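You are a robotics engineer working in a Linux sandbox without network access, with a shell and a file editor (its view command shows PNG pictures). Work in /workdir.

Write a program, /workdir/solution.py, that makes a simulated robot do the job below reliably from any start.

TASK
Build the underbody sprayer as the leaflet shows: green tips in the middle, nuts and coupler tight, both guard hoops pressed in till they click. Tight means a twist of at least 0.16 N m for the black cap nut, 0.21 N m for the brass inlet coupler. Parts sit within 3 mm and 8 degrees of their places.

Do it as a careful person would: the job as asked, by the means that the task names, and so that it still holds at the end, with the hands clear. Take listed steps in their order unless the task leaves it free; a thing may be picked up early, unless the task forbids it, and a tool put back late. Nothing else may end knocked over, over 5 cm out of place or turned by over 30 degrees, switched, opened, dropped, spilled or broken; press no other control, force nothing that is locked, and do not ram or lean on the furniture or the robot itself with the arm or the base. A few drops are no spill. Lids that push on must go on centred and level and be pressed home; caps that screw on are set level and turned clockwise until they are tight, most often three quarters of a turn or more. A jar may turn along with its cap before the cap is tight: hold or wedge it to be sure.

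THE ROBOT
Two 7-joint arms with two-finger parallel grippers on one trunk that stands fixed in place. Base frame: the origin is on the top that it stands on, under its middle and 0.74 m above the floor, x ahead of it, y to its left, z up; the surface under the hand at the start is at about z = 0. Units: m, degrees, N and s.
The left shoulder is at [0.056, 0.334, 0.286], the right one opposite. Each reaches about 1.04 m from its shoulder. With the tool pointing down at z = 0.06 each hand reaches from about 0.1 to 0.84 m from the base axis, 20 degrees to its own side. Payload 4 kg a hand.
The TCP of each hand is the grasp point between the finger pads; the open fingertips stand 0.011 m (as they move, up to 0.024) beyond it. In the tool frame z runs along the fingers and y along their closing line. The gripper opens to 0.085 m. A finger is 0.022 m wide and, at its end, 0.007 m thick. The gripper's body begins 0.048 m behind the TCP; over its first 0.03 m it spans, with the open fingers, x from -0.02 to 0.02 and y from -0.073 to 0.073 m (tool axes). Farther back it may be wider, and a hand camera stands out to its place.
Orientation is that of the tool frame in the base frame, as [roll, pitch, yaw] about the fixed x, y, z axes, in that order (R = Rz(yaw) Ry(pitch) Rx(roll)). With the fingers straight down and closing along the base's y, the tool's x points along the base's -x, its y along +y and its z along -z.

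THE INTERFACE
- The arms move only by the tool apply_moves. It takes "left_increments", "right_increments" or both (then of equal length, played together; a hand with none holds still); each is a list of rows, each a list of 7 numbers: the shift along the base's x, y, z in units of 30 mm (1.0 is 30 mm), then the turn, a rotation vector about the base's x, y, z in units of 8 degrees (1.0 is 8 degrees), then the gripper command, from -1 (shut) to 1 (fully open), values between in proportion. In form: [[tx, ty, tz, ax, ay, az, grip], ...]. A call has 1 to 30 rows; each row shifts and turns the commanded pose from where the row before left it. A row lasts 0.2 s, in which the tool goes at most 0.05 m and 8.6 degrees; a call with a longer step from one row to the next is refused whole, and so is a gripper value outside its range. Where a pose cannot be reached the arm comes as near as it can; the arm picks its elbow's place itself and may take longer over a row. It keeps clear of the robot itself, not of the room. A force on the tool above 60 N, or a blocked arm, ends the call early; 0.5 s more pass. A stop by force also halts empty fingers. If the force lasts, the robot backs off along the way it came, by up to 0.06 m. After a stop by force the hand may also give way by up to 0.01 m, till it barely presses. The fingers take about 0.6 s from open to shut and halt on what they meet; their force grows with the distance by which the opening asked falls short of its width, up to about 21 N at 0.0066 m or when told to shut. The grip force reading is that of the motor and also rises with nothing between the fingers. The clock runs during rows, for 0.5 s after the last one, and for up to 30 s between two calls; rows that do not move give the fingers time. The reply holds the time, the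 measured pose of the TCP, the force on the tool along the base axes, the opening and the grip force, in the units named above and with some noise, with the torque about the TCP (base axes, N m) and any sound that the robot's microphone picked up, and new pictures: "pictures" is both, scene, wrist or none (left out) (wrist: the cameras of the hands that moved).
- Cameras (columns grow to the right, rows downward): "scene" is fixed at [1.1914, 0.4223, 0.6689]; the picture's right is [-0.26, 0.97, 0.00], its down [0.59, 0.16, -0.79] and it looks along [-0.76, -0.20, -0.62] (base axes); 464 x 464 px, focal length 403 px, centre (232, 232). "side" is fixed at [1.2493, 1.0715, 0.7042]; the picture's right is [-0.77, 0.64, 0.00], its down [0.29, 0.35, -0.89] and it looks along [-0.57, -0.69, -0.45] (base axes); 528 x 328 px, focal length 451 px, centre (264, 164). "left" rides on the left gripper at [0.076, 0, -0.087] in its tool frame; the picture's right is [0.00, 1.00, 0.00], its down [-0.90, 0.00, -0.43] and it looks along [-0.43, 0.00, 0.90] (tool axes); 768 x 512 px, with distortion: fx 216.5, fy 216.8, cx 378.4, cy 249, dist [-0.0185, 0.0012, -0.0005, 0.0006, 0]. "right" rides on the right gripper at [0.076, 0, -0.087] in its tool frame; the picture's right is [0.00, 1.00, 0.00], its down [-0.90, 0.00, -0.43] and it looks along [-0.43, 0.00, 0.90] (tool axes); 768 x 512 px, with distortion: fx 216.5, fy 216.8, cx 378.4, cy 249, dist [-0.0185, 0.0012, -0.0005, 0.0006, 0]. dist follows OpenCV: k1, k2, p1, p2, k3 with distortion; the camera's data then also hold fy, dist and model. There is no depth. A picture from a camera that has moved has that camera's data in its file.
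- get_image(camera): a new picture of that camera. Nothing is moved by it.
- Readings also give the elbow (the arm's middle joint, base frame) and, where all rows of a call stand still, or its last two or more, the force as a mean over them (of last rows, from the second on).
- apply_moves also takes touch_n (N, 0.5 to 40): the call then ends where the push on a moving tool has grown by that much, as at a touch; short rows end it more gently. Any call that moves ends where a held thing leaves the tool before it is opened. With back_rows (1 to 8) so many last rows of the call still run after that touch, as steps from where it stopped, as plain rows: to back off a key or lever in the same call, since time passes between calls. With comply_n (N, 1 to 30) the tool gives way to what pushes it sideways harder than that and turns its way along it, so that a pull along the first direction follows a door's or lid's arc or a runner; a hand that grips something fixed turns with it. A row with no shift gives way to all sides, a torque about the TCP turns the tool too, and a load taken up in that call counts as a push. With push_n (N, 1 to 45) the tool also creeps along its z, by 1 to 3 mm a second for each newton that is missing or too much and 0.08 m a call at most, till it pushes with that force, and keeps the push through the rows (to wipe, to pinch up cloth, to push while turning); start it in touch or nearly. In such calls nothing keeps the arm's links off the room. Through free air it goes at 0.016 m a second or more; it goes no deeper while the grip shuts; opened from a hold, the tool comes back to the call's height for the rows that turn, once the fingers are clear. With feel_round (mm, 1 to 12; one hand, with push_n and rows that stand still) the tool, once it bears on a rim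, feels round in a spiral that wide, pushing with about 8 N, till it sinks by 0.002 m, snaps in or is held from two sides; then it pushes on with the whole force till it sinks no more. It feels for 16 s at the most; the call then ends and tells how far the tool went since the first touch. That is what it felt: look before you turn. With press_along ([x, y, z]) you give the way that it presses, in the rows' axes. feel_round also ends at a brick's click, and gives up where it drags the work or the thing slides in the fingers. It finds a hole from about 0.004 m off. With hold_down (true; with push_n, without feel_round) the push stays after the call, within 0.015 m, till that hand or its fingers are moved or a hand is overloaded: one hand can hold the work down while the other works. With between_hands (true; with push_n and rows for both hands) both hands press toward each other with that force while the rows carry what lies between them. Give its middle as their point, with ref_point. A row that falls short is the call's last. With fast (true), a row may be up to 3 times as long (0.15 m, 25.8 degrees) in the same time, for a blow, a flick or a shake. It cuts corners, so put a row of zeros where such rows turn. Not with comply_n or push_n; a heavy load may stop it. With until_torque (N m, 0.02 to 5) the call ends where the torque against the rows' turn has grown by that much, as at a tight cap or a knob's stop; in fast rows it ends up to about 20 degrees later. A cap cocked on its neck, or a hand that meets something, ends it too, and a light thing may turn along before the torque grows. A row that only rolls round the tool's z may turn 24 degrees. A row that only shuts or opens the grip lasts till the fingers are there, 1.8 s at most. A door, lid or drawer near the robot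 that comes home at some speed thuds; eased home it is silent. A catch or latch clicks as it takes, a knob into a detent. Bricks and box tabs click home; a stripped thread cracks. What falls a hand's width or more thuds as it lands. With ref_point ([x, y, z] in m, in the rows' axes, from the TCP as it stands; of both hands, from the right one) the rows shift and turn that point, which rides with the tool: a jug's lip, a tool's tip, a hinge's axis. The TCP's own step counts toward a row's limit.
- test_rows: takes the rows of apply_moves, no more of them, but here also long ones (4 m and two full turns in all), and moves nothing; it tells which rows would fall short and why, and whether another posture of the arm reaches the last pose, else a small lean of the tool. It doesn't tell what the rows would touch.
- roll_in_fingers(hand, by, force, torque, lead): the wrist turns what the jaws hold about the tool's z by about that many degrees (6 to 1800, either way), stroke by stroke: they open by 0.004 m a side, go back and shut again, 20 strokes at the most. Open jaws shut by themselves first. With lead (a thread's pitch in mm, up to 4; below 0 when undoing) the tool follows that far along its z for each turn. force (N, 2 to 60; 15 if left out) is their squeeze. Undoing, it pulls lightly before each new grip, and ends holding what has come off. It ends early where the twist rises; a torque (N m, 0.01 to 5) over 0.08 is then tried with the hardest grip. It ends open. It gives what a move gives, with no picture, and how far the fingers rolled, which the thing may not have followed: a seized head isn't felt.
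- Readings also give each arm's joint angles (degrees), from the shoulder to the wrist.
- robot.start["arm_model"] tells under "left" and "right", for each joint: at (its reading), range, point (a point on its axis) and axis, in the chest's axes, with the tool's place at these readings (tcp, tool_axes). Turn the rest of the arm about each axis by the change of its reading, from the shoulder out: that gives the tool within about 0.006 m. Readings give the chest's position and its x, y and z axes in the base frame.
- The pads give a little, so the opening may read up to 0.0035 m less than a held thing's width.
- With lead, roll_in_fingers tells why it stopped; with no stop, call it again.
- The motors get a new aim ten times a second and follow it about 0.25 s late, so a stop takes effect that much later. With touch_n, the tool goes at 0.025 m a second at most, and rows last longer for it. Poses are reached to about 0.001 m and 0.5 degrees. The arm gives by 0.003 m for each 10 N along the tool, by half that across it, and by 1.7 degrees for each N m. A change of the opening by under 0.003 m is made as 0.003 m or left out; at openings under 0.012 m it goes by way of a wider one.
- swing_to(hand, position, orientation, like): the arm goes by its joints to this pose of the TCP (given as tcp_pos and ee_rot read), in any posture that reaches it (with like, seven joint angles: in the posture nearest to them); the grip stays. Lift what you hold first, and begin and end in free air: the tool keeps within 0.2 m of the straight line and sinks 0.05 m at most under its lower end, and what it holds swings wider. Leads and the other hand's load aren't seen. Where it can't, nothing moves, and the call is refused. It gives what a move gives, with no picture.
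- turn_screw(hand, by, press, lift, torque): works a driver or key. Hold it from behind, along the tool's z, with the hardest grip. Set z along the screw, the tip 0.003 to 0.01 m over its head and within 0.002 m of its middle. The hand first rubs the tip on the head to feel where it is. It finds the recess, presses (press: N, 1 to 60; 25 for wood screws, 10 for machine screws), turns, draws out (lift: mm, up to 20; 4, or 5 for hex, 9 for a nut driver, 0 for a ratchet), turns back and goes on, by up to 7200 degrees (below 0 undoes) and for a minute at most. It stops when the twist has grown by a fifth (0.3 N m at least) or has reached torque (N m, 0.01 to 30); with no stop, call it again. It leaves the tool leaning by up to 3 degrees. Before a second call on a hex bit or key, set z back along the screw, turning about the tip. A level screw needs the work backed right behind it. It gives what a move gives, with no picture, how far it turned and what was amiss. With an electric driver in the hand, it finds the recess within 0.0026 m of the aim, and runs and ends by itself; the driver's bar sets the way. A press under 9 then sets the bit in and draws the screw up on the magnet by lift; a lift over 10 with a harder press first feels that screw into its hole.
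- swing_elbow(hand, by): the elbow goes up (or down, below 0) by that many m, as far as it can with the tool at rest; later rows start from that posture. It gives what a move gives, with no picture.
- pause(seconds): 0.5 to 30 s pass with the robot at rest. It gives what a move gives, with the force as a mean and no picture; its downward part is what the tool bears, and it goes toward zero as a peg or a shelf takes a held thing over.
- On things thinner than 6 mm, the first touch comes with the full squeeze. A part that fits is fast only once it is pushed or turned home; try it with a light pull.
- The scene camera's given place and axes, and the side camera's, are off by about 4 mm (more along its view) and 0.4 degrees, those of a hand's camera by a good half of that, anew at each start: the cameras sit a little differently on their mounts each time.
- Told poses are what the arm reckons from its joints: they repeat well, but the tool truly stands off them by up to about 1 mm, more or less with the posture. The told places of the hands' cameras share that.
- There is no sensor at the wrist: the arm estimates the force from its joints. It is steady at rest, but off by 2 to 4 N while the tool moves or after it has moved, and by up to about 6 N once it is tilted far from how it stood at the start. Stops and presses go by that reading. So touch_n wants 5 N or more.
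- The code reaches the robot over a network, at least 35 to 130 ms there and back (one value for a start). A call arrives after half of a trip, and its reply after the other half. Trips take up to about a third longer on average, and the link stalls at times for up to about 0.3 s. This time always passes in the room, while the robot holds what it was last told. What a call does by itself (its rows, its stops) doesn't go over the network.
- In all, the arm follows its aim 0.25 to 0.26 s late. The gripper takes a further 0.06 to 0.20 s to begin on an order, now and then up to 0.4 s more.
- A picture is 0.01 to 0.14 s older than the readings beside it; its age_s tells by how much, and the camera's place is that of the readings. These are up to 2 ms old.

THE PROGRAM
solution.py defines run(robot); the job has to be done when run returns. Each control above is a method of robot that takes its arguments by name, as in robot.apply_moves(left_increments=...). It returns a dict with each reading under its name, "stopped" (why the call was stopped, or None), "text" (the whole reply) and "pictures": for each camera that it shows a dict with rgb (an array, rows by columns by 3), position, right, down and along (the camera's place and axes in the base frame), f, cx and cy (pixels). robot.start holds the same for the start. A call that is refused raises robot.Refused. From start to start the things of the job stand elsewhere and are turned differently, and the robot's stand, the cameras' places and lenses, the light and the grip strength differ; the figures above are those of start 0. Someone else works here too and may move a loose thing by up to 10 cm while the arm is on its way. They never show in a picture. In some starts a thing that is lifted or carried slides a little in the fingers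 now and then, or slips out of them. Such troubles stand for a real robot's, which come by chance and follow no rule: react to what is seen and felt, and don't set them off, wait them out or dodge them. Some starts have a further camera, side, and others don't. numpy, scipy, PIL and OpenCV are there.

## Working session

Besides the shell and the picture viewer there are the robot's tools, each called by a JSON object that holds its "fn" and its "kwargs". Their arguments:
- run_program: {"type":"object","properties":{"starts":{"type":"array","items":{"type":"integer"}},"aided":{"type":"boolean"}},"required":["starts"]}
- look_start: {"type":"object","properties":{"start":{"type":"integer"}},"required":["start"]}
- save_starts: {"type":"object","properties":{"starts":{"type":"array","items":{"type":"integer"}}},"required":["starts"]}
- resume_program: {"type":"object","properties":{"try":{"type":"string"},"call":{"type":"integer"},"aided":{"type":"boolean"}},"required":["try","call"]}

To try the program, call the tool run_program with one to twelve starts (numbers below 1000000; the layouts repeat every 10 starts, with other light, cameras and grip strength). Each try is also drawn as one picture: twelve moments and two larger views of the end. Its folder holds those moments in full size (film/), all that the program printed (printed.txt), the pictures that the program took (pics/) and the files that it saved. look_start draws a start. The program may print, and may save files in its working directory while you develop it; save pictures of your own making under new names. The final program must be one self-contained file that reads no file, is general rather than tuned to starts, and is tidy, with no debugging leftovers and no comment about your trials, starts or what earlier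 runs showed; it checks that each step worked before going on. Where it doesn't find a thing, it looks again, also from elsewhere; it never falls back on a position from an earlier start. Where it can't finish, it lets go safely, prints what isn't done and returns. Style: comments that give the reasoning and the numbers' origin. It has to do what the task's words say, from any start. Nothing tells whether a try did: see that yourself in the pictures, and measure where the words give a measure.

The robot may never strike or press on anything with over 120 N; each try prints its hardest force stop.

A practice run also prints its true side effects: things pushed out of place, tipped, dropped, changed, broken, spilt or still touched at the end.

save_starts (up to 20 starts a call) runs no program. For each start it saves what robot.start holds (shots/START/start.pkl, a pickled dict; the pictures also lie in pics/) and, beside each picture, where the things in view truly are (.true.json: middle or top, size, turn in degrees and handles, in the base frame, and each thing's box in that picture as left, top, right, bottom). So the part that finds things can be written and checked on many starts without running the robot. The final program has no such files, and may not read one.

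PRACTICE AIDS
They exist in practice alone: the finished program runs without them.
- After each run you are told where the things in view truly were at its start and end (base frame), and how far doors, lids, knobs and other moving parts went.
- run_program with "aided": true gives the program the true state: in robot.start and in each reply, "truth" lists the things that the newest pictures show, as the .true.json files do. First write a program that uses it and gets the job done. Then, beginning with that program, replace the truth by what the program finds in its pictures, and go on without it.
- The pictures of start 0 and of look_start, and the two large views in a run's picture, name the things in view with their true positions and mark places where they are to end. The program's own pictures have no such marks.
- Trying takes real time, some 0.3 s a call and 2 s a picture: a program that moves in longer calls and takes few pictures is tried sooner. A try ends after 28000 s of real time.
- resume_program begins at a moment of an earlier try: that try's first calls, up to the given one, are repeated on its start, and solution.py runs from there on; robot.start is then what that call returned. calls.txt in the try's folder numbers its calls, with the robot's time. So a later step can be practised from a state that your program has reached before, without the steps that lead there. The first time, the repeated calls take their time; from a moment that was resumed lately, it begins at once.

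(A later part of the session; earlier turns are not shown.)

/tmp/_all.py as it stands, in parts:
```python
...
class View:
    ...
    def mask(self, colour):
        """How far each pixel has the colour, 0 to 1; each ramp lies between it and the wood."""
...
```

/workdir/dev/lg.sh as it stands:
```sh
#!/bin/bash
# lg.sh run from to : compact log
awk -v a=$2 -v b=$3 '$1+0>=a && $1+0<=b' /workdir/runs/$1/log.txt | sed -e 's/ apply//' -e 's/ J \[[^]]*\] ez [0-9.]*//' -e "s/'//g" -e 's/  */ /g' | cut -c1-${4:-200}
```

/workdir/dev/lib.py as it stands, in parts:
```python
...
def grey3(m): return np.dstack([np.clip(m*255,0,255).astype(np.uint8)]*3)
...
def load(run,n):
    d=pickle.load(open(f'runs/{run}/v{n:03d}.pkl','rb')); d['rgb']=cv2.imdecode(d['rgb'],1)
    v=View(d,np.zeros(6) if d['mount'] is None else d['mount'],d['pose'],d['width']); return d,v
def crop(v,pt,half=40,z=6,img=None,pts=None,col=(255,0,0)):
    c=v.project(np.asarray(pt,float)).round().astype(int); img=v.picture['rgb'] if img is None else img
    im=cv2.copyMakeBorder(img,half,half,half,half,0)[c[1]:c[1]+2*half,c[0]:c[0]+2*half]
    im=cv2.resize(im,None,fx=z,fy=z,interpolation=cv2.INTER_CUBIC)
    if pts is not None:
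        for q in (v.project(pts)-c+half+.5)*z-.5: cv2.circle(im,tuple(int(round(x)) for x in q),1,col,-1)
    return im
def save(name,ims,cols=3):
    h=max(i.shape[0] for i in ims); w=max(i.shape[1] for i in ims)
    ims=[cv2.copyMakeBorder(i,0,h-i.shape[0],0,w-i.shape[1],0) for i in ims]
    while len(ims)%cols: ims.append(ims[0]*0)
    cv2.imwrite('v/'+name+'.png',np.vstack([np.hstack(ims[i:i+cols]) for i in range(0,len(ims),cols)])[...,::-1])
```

{"fn": "run_program", "kwargs": {"starts": [40,41,42,43,44,45,46,47,48,49], "aided": true}}

```text
start 40: the program ran to its end; ended at 1458 s after 929 calls; force stops 0; side effects: none; picture: runs/015_start40/film.png
truly, at the start (base frame, m): spray bar middle [0.39, 0.21, 0.039], turned 179.0 degrees; blue strainer middle [0.767, 0.335, 0.016], turned 61.0 degrees; yellow spray tip middle [0.722, 0.274, 0.016], turned -90.0 degrees; blue strainer middle [0.665, 0.332, 0.016], turned 132.0 degrees; green spray tip middle [0.722, 0.222, 0.016], turned -90.0 degrees; blue strainer middle [0.776, 0.191, 0.02], turned -173.0 degrees; green spray tip middle [0.756, 0.086, 0.015], turned -4.0 degrees; blue strainer middle [0.765, 0.246, 0.02], turned 151.0 degrees; yellow spray tip middle [0.722, 0.17, 0.016], turned -90.0 degrees; red strainer middle [0.759, 0.003, 0.016], turned 93.0 degrees; black cap nut middle [0.666, 0.274, 0.017], turned -90.0 degrees; black cap nut middle [0.716, 0.338, 0.013], turned 39.0 degrees; black cap nut middle [0.651, 0.195, 0.017], turned -46.0 degrees; black cap nut middle [0.666, 0.118, 0.017], turned -90.0 degrees; brass inlet coupler middle [0.565, 0.037, 0.016], turned -64.0 degrees; orange guard hoop middle [0.137, 0.177, 0.053], turned -175.0 degrees
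truly, at the end (base frame, m): spray bar middle [0.393, 0.208, 0.039], turned 168.0 degrees; blue strainer middle [0.525, 0.193, 0.07], turned 39.0 degrees; yellow spray tip middle [0.267, 0.247, 0.091], turned -121.0 degrees; blue strainer middle [0.441, 0.21, 0.07], turned 100.0 degrees; green spray tip middle [0.442, 0.21, 0.091], turned -114.0 degrees; blue strainer middle [0.266, 0.247, 0.071], turned 54.0 degrees; green spray tip middle [0.351, 0.229, 0.091], turned -17.0 degrees; blue strainer middle [0.351, 0.229, 0.07], turned 130.0 degrees; yellow spray tip middle [0.525, 0.193, 0.091], turned -103.0 degrees; red strainer middle [0.384, 0.163, 0.07], turned 82.0 degrees; black cap nut middle [0.351, 0.229, 0.08], turned -149.0 degrees; black cap nut middle [0.266, 0.246, 0.081], turned 27.0 degrees; black cap nut middle [0.525, 0.193, 0.08], turned -94.0 degrees; black cap nut middle [0.441, 0.21, 0.08], turned -137.0 degrees; brass inlet coupler middle [0.384, 0.163, 0.091], turned -124.0 degrees; orange guard hoop middle [0.137, 0.177, 0.053], turned -175.0 degrees
322 s: Trying again: the fingers met something beside the black nut.
1124 s: Trying again: no orange hoop is found within reach.
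1147 s: Trying again: the orange hoop is not where it was.
1185 s: Trying again: the orange hoop is not where it was.
1229 s: Trying again: no orange hoop is found within reach.
1267 s: Trying again: the orange hoop is not where it was.
1308 s: Trying again: the orange hoop is not where it was.
1332 s: Trying again: the orange hoop is not where it was.
1380 s: Trying again: the orange hoop is not where it was.
1418 s: Trying again: the orange hoop is not where it was.
1458 s: Trying again: the orange hoop is not where it was.
e 865, in refresh
    raise Trouble(f'the {part.kind.name} is not where it was')
<run_path>.Trouble: the orange hoop is not where it was

During handling of the above exception, another exception occurred:

Traceback (most recent call last):
  File "solution.py", line 1679, in run
    _run(_Robot(robot))
    ~~~~^^^^^^^^^^^^^^^
  File "solution.py", line 1595, in run
    job.build()
    ~~~~~~~~~^^
  File "solution.py", line 1577, in build
    print(f'Trying again: {trouble}.')
    ~~~~~^^^^^^^^^^^^^^^^^^^^^^^^^^^^^
  File "solution.py", line 1616, in print
    if _S['limit'] < 0: raise RuntimeError('dev limit')
                        ^^^^^^^^^^^^^^^^^^^^^^^^^^^^^^^
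RuntimeError: dev limit

wall 3419 s, sim 1458 s, 206 pictures

start 41: the program ran to its end; ended at 497 s after 273 calls; force stops 0; side effects: none; picture: runs/015_start41/film.png
truly, at the start (base frame, m): spray bar middle [0.405, 0.18, 0.039], turned -179.0 degrees; blue strainer middle [0.778, 0.274, 0.02], turned -90.0 degrees; yellow spray tip middle [0.743, 0.34, 0.011], turned 161.0 degrees; blue strainer middle [0.64, 0.23, 0.02], turned 53.0 degrees; green spray tip middle [0.734, 0.243, 0.012], turned -154.0 degrees; blue strainer middle [0.781, 0.328, 0.016], turned -93.0 degrees; green spray tip middle [0.743, 0.102, 0.015], turned 158.0 degrees; blue strainer middle [0.756, 0.181, 0.02], turned 62.0 degrees; yellow spray tip middle [0.722, 0.17, 0.016], turned -90.0 degrees; red strainer middle [0.769, -0.004, 0.016], turned -65.0 degrees; black cap nut middle [0.635, 0.343, 0.013], turned 124.0 degrees; black cap nut middle [0.652, 0.285, 0.017], turned 163.0 degrees; black cap nut middle [0.666, 0.17, 0.017], turned -90.0 degrees; black cap nut middle [0.666, 0.118, 0.017], turned -90.0 degrees; brass inlet coupler middle [0.571, 0.063, 0.016], turned 113.0 degrees; orange guard hoop middle [0.138, 0.147, 0.053], turned 171.0 degrees
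truly, at the end (base frame, m): spray bar middle [0.405, 0.18, 0.039], turned -179.0 degrees; blue strainer middle [0.273, 0.189, 0.071], turned -170.0 degrees; yellow spray tip middle [0.538, 0.194, 0.091], turned 141.0 degrees; blue strainer middle [0.537, 0.194, 0.071], turned 44.0 degrees; green spray tip middle [0.734, 0.243, 0.013], turned -154.0 degrees; blue strainer middle [0.359, 0.191, 0.071], turned -148.0 degrees; green spray tip middle [0.743, 0.102, 0.015], turned 158.0 degrees; blue strainer middle [0.451, 0.193, 0.071], turned 53.0 degrees; yellow spray tip middle [0.722, 0.17, 0.016], turned -90.0 degrees; red strainer middle [0.406, 0.134, 0.071], turned -82.0 degrees; black cap nut middle [0.635, 0.343, 0.013], turned 124.0 degrees; black cap nut middle [0.652, 0.285, 0.017], turned 163.0 degrees; black cap nut middle [0.666, 0.17, 0.017], turned -90.0 degrees; black cap nut middle [0.666, 0.118, 0.017], turned -90.0 degrees; brass inlet coupler middle [0.571, 0.063, 0.016], turned 113.0 degrees; orange guard hoop middle [0.138, 0.147, 0.053], turned 171.0 degrees
217 s: Trying again: the yellow tip is not where it was.
245 s: Trying again: the yellow tip is not where it was.
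273 s: Trying again: the yellow tip is not where it was.
302 s: Trying again: the yellow tip is not where it was.
330 s: Trying again: the yellow tip is not where it was.
358 s: Trying again: the yellow tip is not where it was.
386 s: Trying again: the yellow tip is not where it was.
413 s: Trying again: the yellow tip is not where it was.
440 s: Trying again: the yellow tip is not where it was.
467 s: Trying again: the yellow tip is not where it was.
497 s: Trying again: the yellow tip is not where it was.
ne 865, in refresh
    raise Trouble(f'the {part.kind.name} is not where it was')
<run_path>.Trouble: the yellow tip is not where it was

During handling of the above exception, another exception occurred:

Traceback (most recent call last):
  File "solution.py", line 1679, in run
    _run(_Robot(robot))
    ~~~~^^^^^^^^^^^^^^^
  File "solution.py", line 1595, in run
    job.build()
    ~~~~~~~~~^^
  File "solution.py", line 1577, in build
    print(f'Trying again: {trouble}.')
    ~~~~~^^^^^^^^^^^^^^^^^^^^^^^^^^^^^
  File "solution.py", line 1616, in print
    if _S['limit'] < 0: raise RuntimeError('dev limit')
                        ^^^^^^^^^^^^^^^^^^^^^^^^^^^^^^^
RuntimeError: dev limit

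wall 1056 s, sim 497 s, 103 pictures

start 42: the program ran to its end; ended at 1157 s after 709 calls; force stops 0; side effects: none; picture: runs/015_start42/film.png
truly, at the start (base frame, m): spray bar middle [0.392, 0.236, 0.039], turned 18.0 degrees; blue strainer middle [0.778, 0.274, 0.02], turned -90.0 degrees; yellow spray tip middle [0.722, 0.274, 0.016], turned -90.0 degrees; blue strainer middle [0.739, 0.342, 0.016], turned -130.0 degrees; green spray tip middle [0.722, 0.222, 0.016], turned -90.0 degrees; blue strainer middle [0.778, 0.17, 0.02], turned -90.0 degrees; green spray tip middle [0.722, 0.118, 0.016], turned -90.0 degrees; blue strainer middle [0.778, 0.118, 0.02], turned -90.0 degrees; yellow spray tip middle [0.722, 0.17, 0.016], turned -90.0 degrees; red strainer middle [0.755, 0.043, 0.02], turned -135.0 degrees; black cap nut middle [0.666, 0.274, 0.017], turned -90.0 degrees; black cap nut middle [0.666, 0.326, 0.013], turned -90.0 degrees; black cap nut middle [0.666, 0.17, 0.017], turned -90.0 degrees; black cap nut middle [0.666, 0.118, 0.017], turned -90.0 degrees; brass inlet coupler middle [0.595, 0.031, 0.016], turned -23.0 degrees; orange guard hoop middle [0.14, 0.162, 0.053], turned 177.0 degrees
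truly, at the end (base frame, m): spray bar middle [0.394, 0.231, 0.039], turned 17.0 degrees; blue strainer middle [0.271, 0.183, 0.071], turned -170.0 degrees; yellow spray tip middle [0.271, 0.183, 0.091], turned -120.0 degrees; blue strainer middle [0.524, 0.258, 0.071], turned -143.0 degrees; green spray tip middle [0.442, 0.232, 0.091], turned -93.0 degrees; blue strainer middle [0.442, 0.232, 0.07], turned -92.0 degrees; green spray tip middle [0.353, 0.207, 0.091], turned -94.0 degrees; blue strainer middle [0.353, 0.207, 0.07], turned -94.0 degrees; yellow spray tip middle [0.524, 0.258, 0.091], turned -90.0 degrees; red strainer middle [0.381, 0.275, 0.07], turned -125.0 degrees; black cap nut middle [0.353, 0.207, 0.08], turned -77.0 degrees; black cap nut middle [0.271, 0.182, 0.081], turned 5.0 degrees; black cap nut middle [0.524, 0.257, 0.081], turned -7.0 degrees; black cap nut middle [0.442, 0.233, 0.08], turned -98.0 degrees; brass inlet coupler middle [0.381, 0.275, 0.091], turned -99.0 degrees; orange guard hoop middle [0.223, 0.181, 0.079], turned -163.0 degrees
896 s: Trying again: a move ended early (stopped in row 6 (left hand): the held thing left the tool; the commanded pose is now the measured one).
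1157 s: The sprayer is built.
wall 2909 s, sim 1157 s, 105 pictures

start 43: the program ran to its end; ended at 1280 s after 822 calls; force stops 0; side effects: none; picture: runs/015_start43/film.png
truly, at the start (base frame, m): spray bar middle [0.41, 0.117, 0.039], turned -177.0 degrees; blue strainer middle [0.752, 0.263, 0.02], turned 4.0 degrees; yellow spray tip middle [0.714, 0.279, 0.015], turned -168.0 degrees; blue strainer middle [0.778, 0.216, 0.02], turned -88.0 degrees; green spray tip middle [0.722, 0.214, 0.016], turned -88.0 degrees; blue strainer middle [0.78, 0.164, 0.02], turned -88.0 degrees; green spray tip middle [0.756, 0.053, 0.015], turned 22.0 degrees; blue strainer middle [0.781, 0.112, 0.02], turned -88.0 degrees; yellow spray tip middle [0.724, 0.162, 0.016], turned -88.0 degrees; red strainer middle [0.778, 0.326, 0.016], turned 24.0 degrees; black cap nut middle [0.664, 0.264, 0.017], turned -88.0 degrees; black cap nut middle [0.666, 0.212, 0.017], turned -88.0 degrees; black cap nut middle [0.668, 0.16, 0.017], turned -88.0 degrees; black cap nut middle [0.669, 0.108, 0.017], turned -88.0 degrees; brass inlet coupler middle [0.684, 0.005, 0.017], turned -97.0 degrees; orange guard hoop middle [0.144, 0.173, 0.053], turned -167.0 degrees
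truly, at the end (base frame, m): spray bar middle [0.394, 0.122, 0.039], turned -178.0 degrees; blue strainer middle [0.526, 0.139, 0.07], turned -9.0 degrees; yellow spray tip middle [0.262, 0.127, 0.091], turned 50.0 degrees; blue strainer middle [0.44, 0.135, 0.07], turned -107.0 degrees; green spray tip middle [0.44, 0.135, 0.091], turned -109.0 degrees; blue strainer middle [0.349, 0.132, 0.07], turned -110.0 degrees; green spray tip middle [0.348, 0.132, 0.091], turned -10.0 degrees; blue strainer middle [0.262, 0.128, 0.07], turned -141.0 degrees; yellow spray tip middle [0.526, 0.139, 0.091], turned -97.0 degrees; red strainer middle [0.396, 0.076, 0.07], turned -27.0 degrees; black cap nut middle [0.44, 0.136, 0.08], turned -148.0 degrees; black cap nut middle [0.348, 0.132, 0.08], turned -116.0 degrees; black cap nut middle [0.262, 0.128, 0.08], turned -118.0 degrees; black cap nut middle [0.526, 0.139, 0.08], turned -103.0 degrees; brass inlet coupler middle [0.396, 0.076, 0.091], turned 24.0 degrees; orange guard hoop middle [0.216, 0.114, 0.079], turned -178.0 degrees
203 s: Trying again: the fingers missed the green tip.
266 s: Trying again: the fingers missed the yellow tip.
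303 s: Trying again: the fingers missed the yellow tip.
1280 s: The sprayer is built.
wall 3121 s, sim 1280 s, 125 pictures

start 44: the program ran to its end; ended at 1126 s after 721 calls; force stops 0; side effects: none; picture: runs/015_start44/film.png
truly, at the start (base frame, m): spray bar middle [0.408, 0.187, 0.039], turned -9.0 degrees; blue strainer middle [0.787, 0.338, 0.016], turned -14.0 degrees; yellow spray tip middle [0.747, 0.317, 0.011], turned 8.0 degrees; blue strainer middle [0.75, 0.256, 0.02], turned -116.0 degrees; green spray tip middle [0.722, 0.222, 0.016], turned -90.0 degrees; blue strainer middle [0.769, 0.135, 0.02], turned -27.0 degrees; green spray tip middle [0.722, 0.118, 0.016], turned -90.0 degrees; blue strainer middle [0.635, 0.321, 0.016], turned -28.0 degrees; yellow spray tip middle [0.722, 0.17, 0.016], turned -90.0 degrees; red strainer middle [0.788, 0.007, 0.016], turned 8.0 degrees; black cap nut middle [0.666, 0.274, 0.017], turned -90.0 degrees; black cap nut middle [0.666, 0.222, 0.017], turned -90.0 degrees; black cap nut middle [0.666, 0.17, 0.017], turned -90.0 degrees; black cap nut middle [0.666, 0.118, 0.017], turned -90.0 degrees; brass inlet coupler middle [0.665, -0.077, 0.016], turned -24.0 degrees; orange guard hoop middle [0.154, 0.162, 0.053], turned 173.0 degrees
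truly, at the end (base frame, m): spray bar middle [0.406, 0.193, 0.039], turned -10.0 degrees; blue strainer middle [0.359, 0.19, 0.071], turned -46.0 degrees; yellow spray tip middle [0.275, 0.204, 0.091], turned 125.0 degrees; blue strainer middle [0.449, 0.173, 0.07], turned -128.0 degrees; green spray tip middle [0.449, 0.174, 0.091], turned -100.0 degrees; blue strainer middle [0.275, 0.204, 0.07], turned -90.0 degrees; green spray tip middle [0.359, 0.189, 0.091], turned -102.0 degrees; blue strainer middle [0.533, 0.158, 0.07], turned -45.0 degrees; yellow spray tip middle [0.533, 0.158, 0.091], turned -104.0 degrees; red strainer middle [0.413, 0.237, 0.07], turned -15.0 degrees; black cap nut middle [0.274, 0.204, 0.08], turned -101.0 degrees; black cap nut middle [0.534, 0.158, 0.08], turned -117.0 degrees; black cap nut middle [0.358, 0.189, 0.081], turned -45.0 degrees; black cap nut middle [0.449, 0.173, 0.08], turned -109.0 degrees; brass inlet coupler middle [0.414, 0.238, 0.091], turned 71.0 degrees; orange guard hoop middle [0.231, 0.224, 0.079], turned 170.0 degrees
50 s: Trying again: the blue strainer is not where it was.
1126 s: The sprayer is built.
wall 2933 s, sim 1126 s, 105 pictures

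start 45: the program ran to its end; ended at 1254 s after 786 calls; force stops 0; side effects: none; picture: runs/015_start45/film.png
truly, at the start (base frame, m): spray bar middle [0.401, 0.284, 0.039], turned 9.0 degrees; blue strainer middle [0.684, 0.216, 0.02], turned 35.0 degrees; yellow spray tip middle [0.722, 0.274, 0.016], turned -90.0 degrees; blue strainer middle [0.728, 0.321, 0.016], turned -60.0 degrees; green spray tip middle [0.754, 0.215, 0.015], turned -86.0 degrees; blue strainer middle [0.77, 0.155, 0.02], turned 90.0 degrees; green spray tip middle [0.722, 0.118, 0.016], turned -90.0 degrees; blue strainer middle [0.778, 0.118, 0.02], turned -90.0 degrees; yellow spray tip middle [0.722, 0.17, 0.016], turned -90.0 degrees; red strainer middle [0.778, 0.066, 0.02], turned -90.0 degrees; black cap nut middle [0.666, 0.274, 0.017], turned -90.0 degrees; black cap nut middle [0.674, 0.339, 0.013], turned 132.0 degrees; black cap nut middle [0.666, 0.17, 0.017], turned -90.0 degrees; black cap nut middle [0.666, 0.118, 0.017], turned -90.0 degrees; brass inlet coupler middle [0.693, -0.069, 0.016], turned -95.0 degrees; orange guard hoop middle [0.139, 0.176, 0.053], turned 174.0 degrees
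truly, at the end (base frame, m): spray bar middle [0.405, 0.284, 0.039], turned 7.0 degrees; blue strainer middle [0.538, 0.287, 0.07], turned 31.0 degrees; yellow spray tip middle [0.276, 0.256, 0.091], turned -103.0 degrees; blue strainer middle [0.452, 0.277, 0.07], turned -73.0 degrees; green spray tip middle [0.361, 0.266, 0.091], turned -120.0 degrees; blue strainer middle [0.36, 0.266, 0.07], turned 89.0 degrees; green spray tip middle [0.453, 0.277, 0.091], turned -84.0 degrees; blue strainer middle [0.276, 0.256, 0.07], turned 174.0 degrees; yellow spray tip middle [0.538, 0.288, 0.091], turned -94.0 degrees; red strainer middle [0.4, 0.329, 0.07], turned -96.0 degrees; black cap nut middle [0.275, 0.256, 0.08], turned -75.0 degrees; black cap nut middle [0.361, 0.266, 0.08], turned 101.0 degrees; black cap nut middle [0.537, 0.287, 0.08], turned -104.0 degrees; black cap nut middle [0.452, 0.277, 0.08], turned -110.0 degrees; brass inlet coupler middle [0.4, 0.329, 0.091], turned 139.0 degrees; orange guard hoop middle [0.582, 0.305, 0.079], turned -173.0 degrees
925 s: Trying again: a move ended early (stopped in row 8 (left hand): the held thing left the tool; the commanded pose is now the measured one).
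1254 s: The sprayer is built.
wall 3137 s, sim 1254 s, 107 pictures

start 46: the program ran to its end; ended at 1141 s after 742 calls; force stops 0; side effects: none; picture: runs/015_start46/film.png
truly, at the start (base frame, m): spray bar middle [0.416, 0.072, 0.039], turned 176.0 degrees; blue strainer middle [0.707, 0.33, 0.016], turned 89.0 degrees; yellow spray tip middle [0.646, 0.341, 0.011], turned 131.0 degrees; blue strainer middle [0.778, 0.222, 0.02], turned -90.0 degrees; green spray tip middle [0.739, 0.242, 0.012], turned 155.0 degrees; blue strainer middle [0.778, 0.17, 0.02], turned -90.0 degrees; green spray tip middle [0.722, 0.119, 0.016], turned -90.0 degrees; blue strainer middle [0.762, 0.132, 0.02], turned -152.0 degrees; yellow spray tip middle [0.722, 0.17, 0.016], turned -90.0 degrees; red strainer middle [0.776, 0.091, 0.02], turned 32.0 degrees; black cap nut middle [0.666, 0.274, 0.017], turned -90.0 degrees; black cap nut middle [0.666, 0.222, 0.017], turned -90.0 degrees; black cap nut middle [0.666, 0.17, 0.017], turned -90.0 degrees; black cap nut middle [0.666, 0.118, 0.017], turned -90.0 degrees; brass inlet coupler middle [0.707, 0.091, 0.02], turned 123.0 degrees; orange guard hoop middle [0.153, 0.158, 0.053], turned -171.0 degrees
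truly, at the end (base frame, m): spray bar middle [0.408, 0.067, 0.039], turned 173.0 degrees; blue strainer middle [0.54, 0.062, 0.07], turned 55.0 degrees; yellow spray tip middle [0.54, 0.061, 0.091], turned 95.0 degrees; blue strainer middle [0.455, 0.072, 0.07], turned -113.0 degrees; green spray tip middle [0.364, 0.084, 0.091], turned 147.0 degrees; blue strainer middle [0.364, 0.084, 0.07], turned -123.0 degrees; green spray tip middle [0.455, 0.072, 0.091], turned -44.0 degrees; blue strainer middle [0.279, 0.096, 0.07], turned 175.0 degrees; yellow spray tip middle [0.278, 0.095, 0.091], turned -131.0 degrees; red strainer middle [0.402, 0.021, 0.07], turned 7.0 degrees; black cap nut middle [0.278, 0.096, 0.08], turned -123.0 degrees; black cap nut middle [0.54, 0.062, 0.08], turned -127.0 degrees; black cap nut middle [0.364, 0.085, 0.08], turned -128.0 degrees; black cap nut middle [0.455, 0.073, 0.08], turned -108.0 degrees; brass inlet coupler middle [0.402, 0.021, 0.091], turned -115.0 degrees; orange guard hoop middle [0.584, 0.045, 0.079], turned 173.0 degrees
1141 s: The sprayer is built.
wall 2768 s, sim 1141 s, 101 pictures

start 47: the program ran to its end; ended at 1139 s after 734 calls; force stops 0; side effects: none; picture: runs/015_start47/film.png
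truly, at the start (base frame, m): spray bar middle [0.295, 0.188, 0.039], turned -174.0 degrees; blue strainer middle [0.678, 0.274, 0.02], turned -90.0 degrees; yellow spray tip middle [0.622, 0.274, 0.016], turned -90.0 degrees; blue strainer middle [0.662, 0.332, 0.016], turned 1.0 degrees; green spray tip middle [0.641, 0.225, 0.015], turned 109.0 degrees; blue strainer middle [0.553, 0.336, 0.016], turned 114.0 degrees; green spray tip middle [0.628, 0.098, 0.015], turned 108.0 degrees; blue strainer middle [0.613, 0.333, 0.016], turned 76.0 degrees; yellow spray tip middle [0.622, 0.17, 0.016], turned -90.0 degrees; red strainer middle [0.678, 0.066, 0.02], turned -90.0 degrees; black cap nut middle [0.576, 0.282, 0.017], turned -57.0 degrees; black cap nut middle [0.566, 0.222, 0.017], turned -90.0 degrees; black cap nut middle [0.566, 0.17, 0.017], turned -90.0 degrees; black cap nut middle [0.566, 0.118, 0.017], turned -90.0 degrees; brass inlet coupler middle [0.48, 0.062, 0.016], turned -20.0 degrees; orange guard hoop middle [0.043, 0.191, 0.053], turned -172.0 degrees
truly, at the end (base frame, m): spray bar middle [0.295, 0.186, 0.039], turned -177.0 degrees; blue strainer middle [0.162, 0.189, 0.071], turned -144.0 degrees; yellow spray tip middle [0.163, 0.189, 0.091], turned -140.0 degrees; blue strainer middle [0.34, 0.201, 0.07], turned -32.0 degrees; green spray tip middle [0.34, 0.201, 0.091], turned 66.0 degrees; blue strainer middle [0.426, 0.206, 0.07], turned 90.0 degrees; green spray tip middle [0.248, 0.194, 0.091], turned 86.0 degrees; blue strainer middle [0.249, 0.195, 0.071], turned 33.0 degrees; yellow spray tip middle [0.425, 0.205, 0.091], turned -95.0 degrees; red strainer middle [0.298, 0.141, 0.07], turned -116.0 degrees; black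 cap nut middle [0.162, 0.19, 0.081], turned -46.0 degrees; black cap nut middle [0.426, 0.206, 0.08], turned -112.0 degrees; black cap nut middle [0.34, 0.2, 0.08], turned -114.0 degrees; black cap nut middle [0.248, 0.195, 0.081], turned -36.0 degrees; brass inlet coupler middle [0.297, 0.14, 0.091], turned -129.0 degrees; orange guard hoop middle [0.117, 0.175, 0.079], turned -176.0 degrees
1138 s: The sprayer is built.
wall 3223 s, sim 1138 s, 95 pictures

start 48: the program ran to its end; ended at 732 s after 368 calls; force stops 0; side effects: none; picture: runs/015_start48/film.png
truly, at the start (base frame, m): spray bar middle [0.405, 0.258, 0.039], turned -17.0 degrees; blue strainer middle [0.761, 0.297, 0.02], turned 65.0 degrees; yellow spray tip middle [0.722, 0.274, 0.016], turned -90.0 degrees; blue strainer middle [0.653, 0.32, 0.016], turned 69.0 degrees; green spray tip middle [0.713, 0.186, 0.012], turned 120.0 degrees; blue strainer middle [0.785, 0.0, 0.016], turned -60.0 degrees; green spray tip middle [0.746, 0.111, 0.015], turned -84.0 degrees; blue strainer middle [0.778, 0.118, 0.02], turned -90.0 degrees; yellow spray tip middle [0.707, 0.163, 0.015], turned 143.0 degrees; red strainer middle [0.758, 0.218, 0.02], turned 171.0 degrees; black cap nut middle [0.785, 0.342, 0.013], turned 6.0 degrees; black cap nut middle [0.666, 0.222, 0.017], turned -90.0 degrees; black cap nut middle [0.666, 0.17, 0.017], turned -90.0 degrees; black cap nut middle [0.666, 0.118, 0.017], turned -90.0 degrees; brass inlet coupler middle [0.653, 0.0, 0.016], turned 8.0 degrees; orange guard hoop middle [0.136, 0.134, 0.053], turned 170.0 degrees
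truly, at the end (base frame, m): spray bar middle [0.405, 0.258, 0.039], turned -17.0 degrees; blue strainer middle [0.445, 0.232, 0.071], turned 56.0 degrees; yellow spray tip middle [0.722, 0.274, 0.016], turned -90.0 degrees; blue strainer middle [0.527, 0.207, 0.071], turned 51.0 degrees; green spray tip middle [0.713, 0.186, 0.012], turned 120.0 degrees; blue strainer middle [0.785, 0.0, 0.016], turned -60.0 degrees; green spray tip middle [0.746, 0.111, 0.015], turned -84.0 degrees; blue strainer middle [0.778, 0.118, 0.02], turned -90.0 degrees; yellow spray tip middle [0.707, 0.163, 0.015], turned 143.0 degrees; red strainer middle [0.419, 0.302, 0.071], turned 167.0 degrees; black cap nut middle [0.785, 0.342, 0.013], turned 6.0 degrees; black cap nut middle [0.666, 0.222, 0.017], turned -90.0 degrees; black cap nut middle [0.666, 0.17, 0.017], turned -90.0 degrees; black cap nut middle [0.666, 0.118, 0.017], turned -90.0 degrees; brass inlet coupler middle [0.653, 0.0, 0.016], turned 8.0 degrees; orange guard hoop middle [0.136, 0.134, 0.053], turned 170.0 degrees
118 s: Trying again: the seat for the blue strainer is not where it was.
202 s: Trying again: no blue strainer is found within reach.
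266 s: Trying again: no blue strainer is found within reach.
324 s: Trying again: no blue strainer is found within reach.
378 s: Trying again: no blue strainer is found within reach.
432 s: Trying again: no blue strainer is found within reach.
492 s: Trying again: no blue strainer is found within reach.
557 s: Trying again: no blue strainer is found within reach.
621 s: Trying again: no blue strainer is found within reach.
673 s: Trying again: no blue strainer is found within reach.
732 s: Trying again: no blue strainer is found within reach.
ext_grasp
    raise Trouble(f'no {seats[0].kind.name} is found within reach')
<run_path>.Trouble: no blue strainer is found within reach

During handling of the above exception, another exception occurred:

Traceback (most recent call last):
  File "solution.py", line 1679, in run
    _run(_Robot(robot))
    ~~~~^^^^^^^^^^^^^^^
  File "solution.py", line 1595, in run
    job.build()
    ~~~~~~~~~^^
  File "solution.py", line 1577, in build
    print(f'Trying again: {trouble}.')
    ~~~~~^^^^^^^^^^^^^^^^^^^^^^^^^^^^^
  File "solution.py", line 1616, in print
    if _S['limit'] < 0: raise RuntimeError('dev limit')
                        ^^^^^^^^^^^^^^^^^^^^^^^^^^^^^^^
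RuntimeError: dev limit

wall 1507 s, sim 732 s, 164 pictures

start 49: the program ran to its end; ended at 1141 s after 744 calls; force stops 0; side effects: none; picture: runs/015_start49/film.png
truly, at the start (base frame, m): spray bar middle [0.404, 0.199, 0.039], turned 172.0 degrees; blue strainer middle [0.75, 0.328, 0.016], turned 102.0 degrees; yellow spray tip middle [0.722, 0.274, 0.016], turned -90.0 degrees; blue strainer middle [0.756, 0.24, 0.02], turned 12.0 degrees; green spray tip middle [0.722, 0.222, 0.016], turned -90.0 degrees; blue strainer middle [0.77, 0.005, 0.009], turned 166.0 degrees; green spray tip middle [0.742, 0.089, 0.015], turned 19.0 degrees; blue strainer middle [0.778, 0.118, 0.02], turned -90.0 degrees; yellow spray tip middle [0.722, 0.17, 0.016], turned -90.0 degrees; red strainer middle [0.655, 0.342, 0.016], turned 137.0 degrees; black cap nut middle [0.705, 0.328, 0.013], turned -89.0 degrees; black cap nut middle [0.666, 0.222, 0.017], turned -90.0 degrees; black cap nut middle [0.666, 0.17, 0.017], turned -90.0 degrees; black cap nut middle [0.666, 0.118, 0.017], turned -90.0 degrees; brass inlet coupler middle [0.541, 0.059, 0.016], turned 167.0 degrees; orange guard hoop middle [0.152, 0.185, 0.053], turned 174.0 degrees
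truly, at the end (base frame, m): spray bar middle [0.402, 0.191, 0.039], turned 171.0 degrees; blue strainer middle [0.534, 0.181, 0.07], turned 81.0 degrees; yellow spray tip middle [0.274, 0.224, 0.091], turned -112.0 degrees; blue strainer middle [0.449, 0.195, 0.07], turned -1.0 degrees; green spray tip middle [0.449, 0.195, 0.091], turned -103.0 degrees; blue strainer middle [0.274, 0.224, 0.07], turned 74.0 degrees; green spray tip middle [0.358, 0.21, 0.091], turned 15.0 degrees; blue strainer middle [0.358, 0.21, 0.07], turned -93.0 degrees; yellow spray tip middle [0.534, 0.181, 0.091], turned -103.0 degrees; red strainer middle [0.395, 0.146, 0.07], turned 104.0 degrees; black cap nut middle [0.273, 0.225, 0.08], turned -55.0 degrees; black cap nut middle [0.534, 0.182, 0.08], turned -117.0 degrees; black cap nut middle [0.449, 0.196, 0.08], turned -112.0 degrees; black cap nut middle [0.358, 0.211, 0.08], turned -109.0 degrees; brass inlet coupler middle [0.394, 0.146, 0.091], turned 42.0 degrees; orange guard hoop middle [0.577, 0.162, 0.079], turned 171.0 degrees
1142 s: The sprayer is built.
wall 2862 s, sim 1142 s, 99 pictures
```

```bash
cd /workdir; dev/lg.sh 015_start40 1080 1270 170 | grep -v " #" | grep -v "VIEW"; echo; dev/lg.sh 015_start41 195 250 170 | grep -v " #" | grep -v "nut\|coupler"; echo; dev/lg.sh 015_start48 25 205 150 | grep -v " #" | grep -v "nut\|coupler\|tip\|VIEW\|INHAND\|REPLAN"
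```

```text
1092.6 best 160 [ 0.3918 0.2072 168.257 ] [] share 0.72
1115.9 SURVEY bar [ 0.3918 0.2072 168.257 ] tray [0.7195 0.1692 0.117 ] leaflet [ 0.355 -0.07 -178. ] mount [-0.4661 0.4252 -1.6856 6.3801 4.317 -0.17 ]
1120.6 SEEN None
1123.5 SEEN None
1123.5 PRINT Trying again: no orange hoop is found within reach.
1135.2 best 160 [ 0.3917 0.2076 168.222 ] [] share 0.69
1143.5 SURVEY bar [ 0.3917 0.2076 168.222 ] tray [0.7195 0.1692 0.117 ] leaflet [ 0.355 -0.067 -178. ] mount [-0.4661 0.4252 -1.6856 6.3801 4.317 -0.17 ]
1143.5 orange hoop [137.1 178.6 74.0] yaw 5 tilt 0 score 0.63
1143.5 orange hoop [86.7 173.4 74.0] yaw 5 tilt 0 score 0.60
1143.5 TAKE orange hoop [86.7 173.4 74.0] yaw 5 tilt 0 score 0.60 pose [87.2 167.6 93.3 -85.2 -14.0 0.0] open 20.0 cost 0.9 for (-178, 0)
1147.2 PRINT Trying again: the orange hoop is not where it was.
1159.7 best 160 [ 0.3917 0.2071 168.2903] [] share 0.72
1181.9 SURVEY bar [ 0.3917 0.2071 168.2903] tray [0.7195 0.1692 0.117 ] leaflet [ 0.628 0.101 -90. ] mount [-0.4661 0.4252 -1.6856 6.3801 4.317 -0.17 ]
1181.9 orange hoop [87.7 173.3 74.0] yaw 6 tilt 0 score 0.64
1181.9 TAKE orange hoop [87.7 173.3 74.0] yaw 6 tilt 0 score 0.64 pose [88.3 167.5 93.3 -83.9 -14.0 0.0] open 20.0 cost 0.9 for (-178, 0)
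1185.2 PRINT Trying again: the orange hoop is not where it was.
1197.6 best 160 [ 0.3918 0.2076 168.281 ] [] share 0.75
1221.4 SURVEY bar [ 0.3918 0.2076 168.281 ] tray [0.7195 0.1692 0.117 ] leaflet [ 0.421 -0.07 -178. ] mount [-0.4661 0.4252 -1.6856 6.3801 4.317 -0.17 ]
1226.5 SEEN None
1229.2 SEEN None
1229.2 PRINT Trying again: no orange hoop is found within reach.
1241.2 best 160 [ 0.3917 0.2074 168.2341] [] share 0.70
1263.6 SURVEY bar [ 0.3917 0.2074 168.2341] tray [0.7195 0.1692 0.117 ] leaflet [ 0.352 -0.067 -178. ] mount [-0.4661 0.4252 -1.6856 6.3801 4.317 -0.17 ]
1263.6 orange hoop [87.0 173.7 74.0] yaw 5 tilt 0 score 0.64
1263.6 TAKE orange hoop [87.0 173.7 74.0] yaw 5 tilt 0 score 0.64 pose [87.6 167.9 93.3 -84.7 -14.0 0.0] open 20.0 cost 0.9 for (-178, 0)
1266.6 PRINT Trying again: the orange hoop is not where it was.

 200.7 PUT yellow tip (-132, -12)
 203.1 VIEW 30
 203.1 INHAND yellow tip shift 0.0 -0.5 -0.0 score 0.83 TRUE off 1.0 -0.5 0.3 tilt 0
 203.1 SEEN blue strainer [536.4 194.5 83.0] yaw -179 tilt 0 score 0.80
 203.1 LOCATE yellow tip [536.4 194.5 91.5] yaw -179 tilt 0 score 0.00 off bar model 0.0 0.6 0.0
 208.2 INSERTED True above rest -0.8 nudge 0.2 -0.1
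 212.3 VIEW 31
 212.3 SEEN yellow tip [535.8 195.1 91.5] yaw -179 tilt 0 score 0.60
 212.3 DONE yellow tip (-132, -12) turned 0
 212.3 TAKE yellow tip [721.2 170.1 15.0] yaw 0 tilt 0 score 0.66 pose [721.2 170.1 38.8 -10.0 0.0 0.0] open 22.5 cost 0.1 for (132, -12)
 216.6 VIEW 32
 216.6 edges 270 [0.7197 0.1702 0.1581] share 0.72
 216.6 PRINT Trying again: the yellow tip is not where it was.
 221.2 VIEW 33
 225.9 VIEW 34
 228.6 VIEW 35
 228.6 best 160 [ 0.4047 0.1797 -178.9739] [] share 0.70
 231.3 VIEW 36
 233.1 VIEW 37
 234.8 VIEW 38
 234.8 best 270 [0.7197 0.1702 0.1128] [] share 0.73
 234.8 SURVEY bar [ 0.4047 0.1797 -178.9739] tray [0.7197 0.1702 0.1128] leaflet [ 0.316 -0.013 -176. ] mount [0.9008 0.327 2.5827 0.333 3.4176 0.6339]
 234.8 green tip [734.0 243.2 12.3] yaw -64 tilt 105 score 0.87
 234.8 green tip [743.1 102.1 15.0] yaw 0 tilt 0 score 0.85
 234.8 yellow tip [721.8 170.7 15.0] yaw 0 tilt 0 score 0.66
 234.8 TAKE yellow tip [721.8 170.7 15.0] yaw 0 tilt 0 score 0.66 pose [721.8 170.7 38.8 -10.0 0.0 0.0] open 22.5 cost 0.1 for (132, -12)
 245.2 VIEW 39
 245.2 edges 270 [0.7196 0.1703 0.1344] share 0.67
 245.2 PRINT Trying again: the yellow tip is not where it was.
 249.8 VIEW 40

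 25.7 best 260 [ 0.4039 0.2586 -17.5109] [ 0.1781 1.8785 -3.0202 2.1371 0.9811 0.0636] share 0.78
 35.7 best 270 [ 0.7189 0.1703 -0.2969] [] share 0.42
 35.7 SURVEY bar [ 0.4039 0.2586 -17.5109] tray [ 0.7189 0.1703 -0.2969] leaflet [ 0.283 -0.025 -168. ] mount [ 0.1781 1.8785 -3.0202 2.1371 0.9811 0.
 35.7 red strainer [757.3 218.3 31.5] yaw 0 tilt 0 score 0.84
 35.7 blue strainer [652.6 319.9 27.5] yaw 0 tilt 0 score 0.85
 35.7 blue strainer [760.7 297.3 31.5] yaw 0 tilt 0 score 0.81
 35.7 blue strainer [776.3 118.0 31.5] yaw 0 tilt 0 score 0.85
 35.7 blue strainer [782.8 -0.3 27.5] yaw 0 tilt 0 score 0.86
 35.7 TAKE red strainer [757.3 218.3 31.5] yaw 0 tilt 0 score 0.84 pose [757.3 218.3 50.8 -10.0 0.0 0.0] open 28.6 cost 0.0 for (0, 46)
 50.4 edges 270 [ 0.7185 0.1704 -0.2436] share 0.72
 52.3 identify red strainer [756.7 218.9 31.5] yaw 0 tilt 0 score 0.82
 60.5 PUT red strainer (0, 46)
 64.3 edges 20 [ 0.4199 0.3032 -17.8312] share 0.40
 64.3 LOCATE red strainer [419.9 303.2 83.0] yaw -18 tilt 0 score 0.00 off bar model 2.1 0.8 0.0
 70.8 INSERTED True above rest 9.3 nudge -0.6 -0.5
 74.8 SEEN red strainer [417.6 302.7 83.0] yaw -18 tilt 0 score 0.79
 74.8 DONE red strainer (0, 46) turned 0
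 74.8 TAKE blue strainer [652.6 319.9 27.5] yaw 0 tilt 0 score 0.85 pose [652.6 319.9 46.8 0.0 0.0 0.0] open 28.6 cost 0.0 for (132, -12)
 77.7 edges 270 [ 0.7181 0.1693 -0.1522] share 0.57
 80.1 identify blue strainer [651.9 320.2 27.5] yaw 0 tilt 0 score 0.83
 89.1 PUT blue strainer (132, -12)
 91.0 edges 20 [ 0.5263 0.2066 -17.1199] share 0.65
 91.0 LOCATE blue strainer [526.3 206.6 83.0] yaw -17 tilt 0 score 0.00 off bar model 0.2 -0.9 0.0
 98.3 INSERTED True above rest 5.7 nudge 0.3 0.8
 102.2 SEEN blue strainer [526.0 207.2 83.0] yaw -18 tilt 0 score 0.82
 102.2 DONE blue strainer (132, -12) turned 0
 102.2 TAKE blue strainer [760.7 297.3 31.5] yaw 0 tilt 0 score 0.81 pose [760.7 297.3 50.8 0.0 0.0 0.0] open 28.6 cost 0.0 for (46, -12)
 105.1 edges 270 [ 0.7183 0.17 -0.2425] share 0.76
 106.8 identify blue strainer [759.7 297.8 31.5] yaw 0 tilt 0 score 0.80
 115.1 PUT blue strainer (46, -12)
 118.5 edges 20 [ 0.4468 0.2342 -17.6863] share 0.25
 118.5 PRINT Trying again: the seat for the blue strainer is not where it was.
 131.1 best 220 [ 0.4038 0.2583 -17.5087] [] share 0.80
 131.1 SURVEY bar [ 0.4038 0.2583 -17.5087] tray [ 0.7183 0.17 -0.2425] leaflet [ 0.283 -0.025 -168. ] mount [ 0.1781 1.8785 -3.0202 2.1371 0.9811 0.0
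 131.1 blue strainer [776.3 118.0 31.5] yaw 0 tilt 0 score 0.85
 131.1 blue strainer [782.8 -0.3 27.5] yaw 0 tilt 0 score 0.86
 131.1 PUT blue strainer (46, -12)
 133.3 edges 20 [ 0.4443 0.2318 -16.8585] share 0.65
 133.3 LOCATE blue strainer [444.3 231.8 83.0] yaw -17 tilt 0 score 0.00 off bar model 0.3 -1.2 0.0
 141.6 INSERTED True above rest 0.4 nudge 0.2 0.7
 145.6 SEEN blue strainer [443.5 232.4 83.0] yaw -18 tilt 0 score 0.82
 145.6 DONE blue strainer (46, -12) turned 0
 156.0 best 200 [ 0.4041 0.2585 -17.5203] [] share 0.77
 163.1 best 270 [ 0.7191 0.1703 -0.2351] [] share 0.49
 188.0 SURVEY bar [ 0.4041 0.2585 -17.5203] tray [ 0.7191 0.1703 -0.2351] leaflet [ 0.814 0.143 90. ] mount [ 0.1781 1.8785 -3.0202 2.1371 0.9811 0.06
 200.6 SEEN None
 202.3 SEEN None
 202.3 PRINT Trying again: no blue strainer is found within reach.
```

```bash
cd /workdir && grep -E "VIEW" runs/015_start40/log.txt | awk '$1>1080 && $1<1150' | tr '\n' ' '; echo; grep -E "VIEW" runs/015_start48/log.txt | awk '$1>55 && $1<190' | tr '\n' ' '; python3 - <<'E'
exec(open('dev/lib.py').read())
import re
def views(run,a,b): return [int(m[2]) for m in (re.match(r' *([\d.]+) VIEW (\d+)',l) for l in open(f'runs/{run}/log.txt')) if m and a<=float(m[1])<=b]
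ims=[]
for n in views('015_start40',1136,1148):
    d,v=load('015_start40',n); p=(.11,.176,.06)
    ims+=[crop(v,p,half=110,z=1.6),crop(v,p,half=110,z=1.6,img=grey3(v.mask('orange')))]
for n in (31,32):
    d,v=load('015_start41',n); p=[(.536,.195,.092),(.721,.170,.015)][n-31]
    ims+=[crop(v,p,half=25,z=7),crop(v,p,half=25,z=7,img=grey3(v.mask('yellow')))]
for n in views('015_start48',156.1,164)+views('015_start48',118,119):
    d,v=load('015_start48',n); ims.append(cv2.resize(d['rgb'][:400,130:630],None,fx=.7,fy=.7,interpolation=cv2.INTER_AREA))
save('a',ims,4)
E
```

```text
1085.0 VIEW 86 1089.8 VIEW 87 1092.6 VIEW 88 1096.6 VIEW 89 1098.2 VIEW 90 1101.0 VIEW 91 1106.2 VIEW 92 1108.0 VIEW 93 1110.1 VIEW 94 1111.9 VIEW 95 1114.0 VIEW 96 1115.9 VIEW 97 1120.6 VIEW 98 1123.5 VIEW 99 1127.6 VIEW 100 1132.4 VIEW 101 1135.2 VIEW 102 1139.2 VIEW 103 1140.8 VIEW 104 1143.5 VIEW 105 1147.2 VIEW 106 
  64.3 VIEW 10   74.8 VIEW 11   77.7 VIEW 12   80.1 VIEW 13   91.0 VIEW 14  102.2 VIEW 15  105.1 VIEW 16  106.8 VIEW 17  118.5 VIEW 18  123.4 VIEW 19  128.2 VIEW 20  131.1 VIEW 21  133.3 VIEW 22  145.6 VIEW 23  148.4 VIEW 24  153.3 VIEW 25  156.0 VIEW 26  159.3 VIEW 27  161.3 VIEW 28  163.1 VIEW 29  177.7 VIEW 30  179.7 VIEW 31  181.5 VIEW 32  184.1 VIEW 33  186.0 VIEW 34  188.0 VIEW 35 
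```

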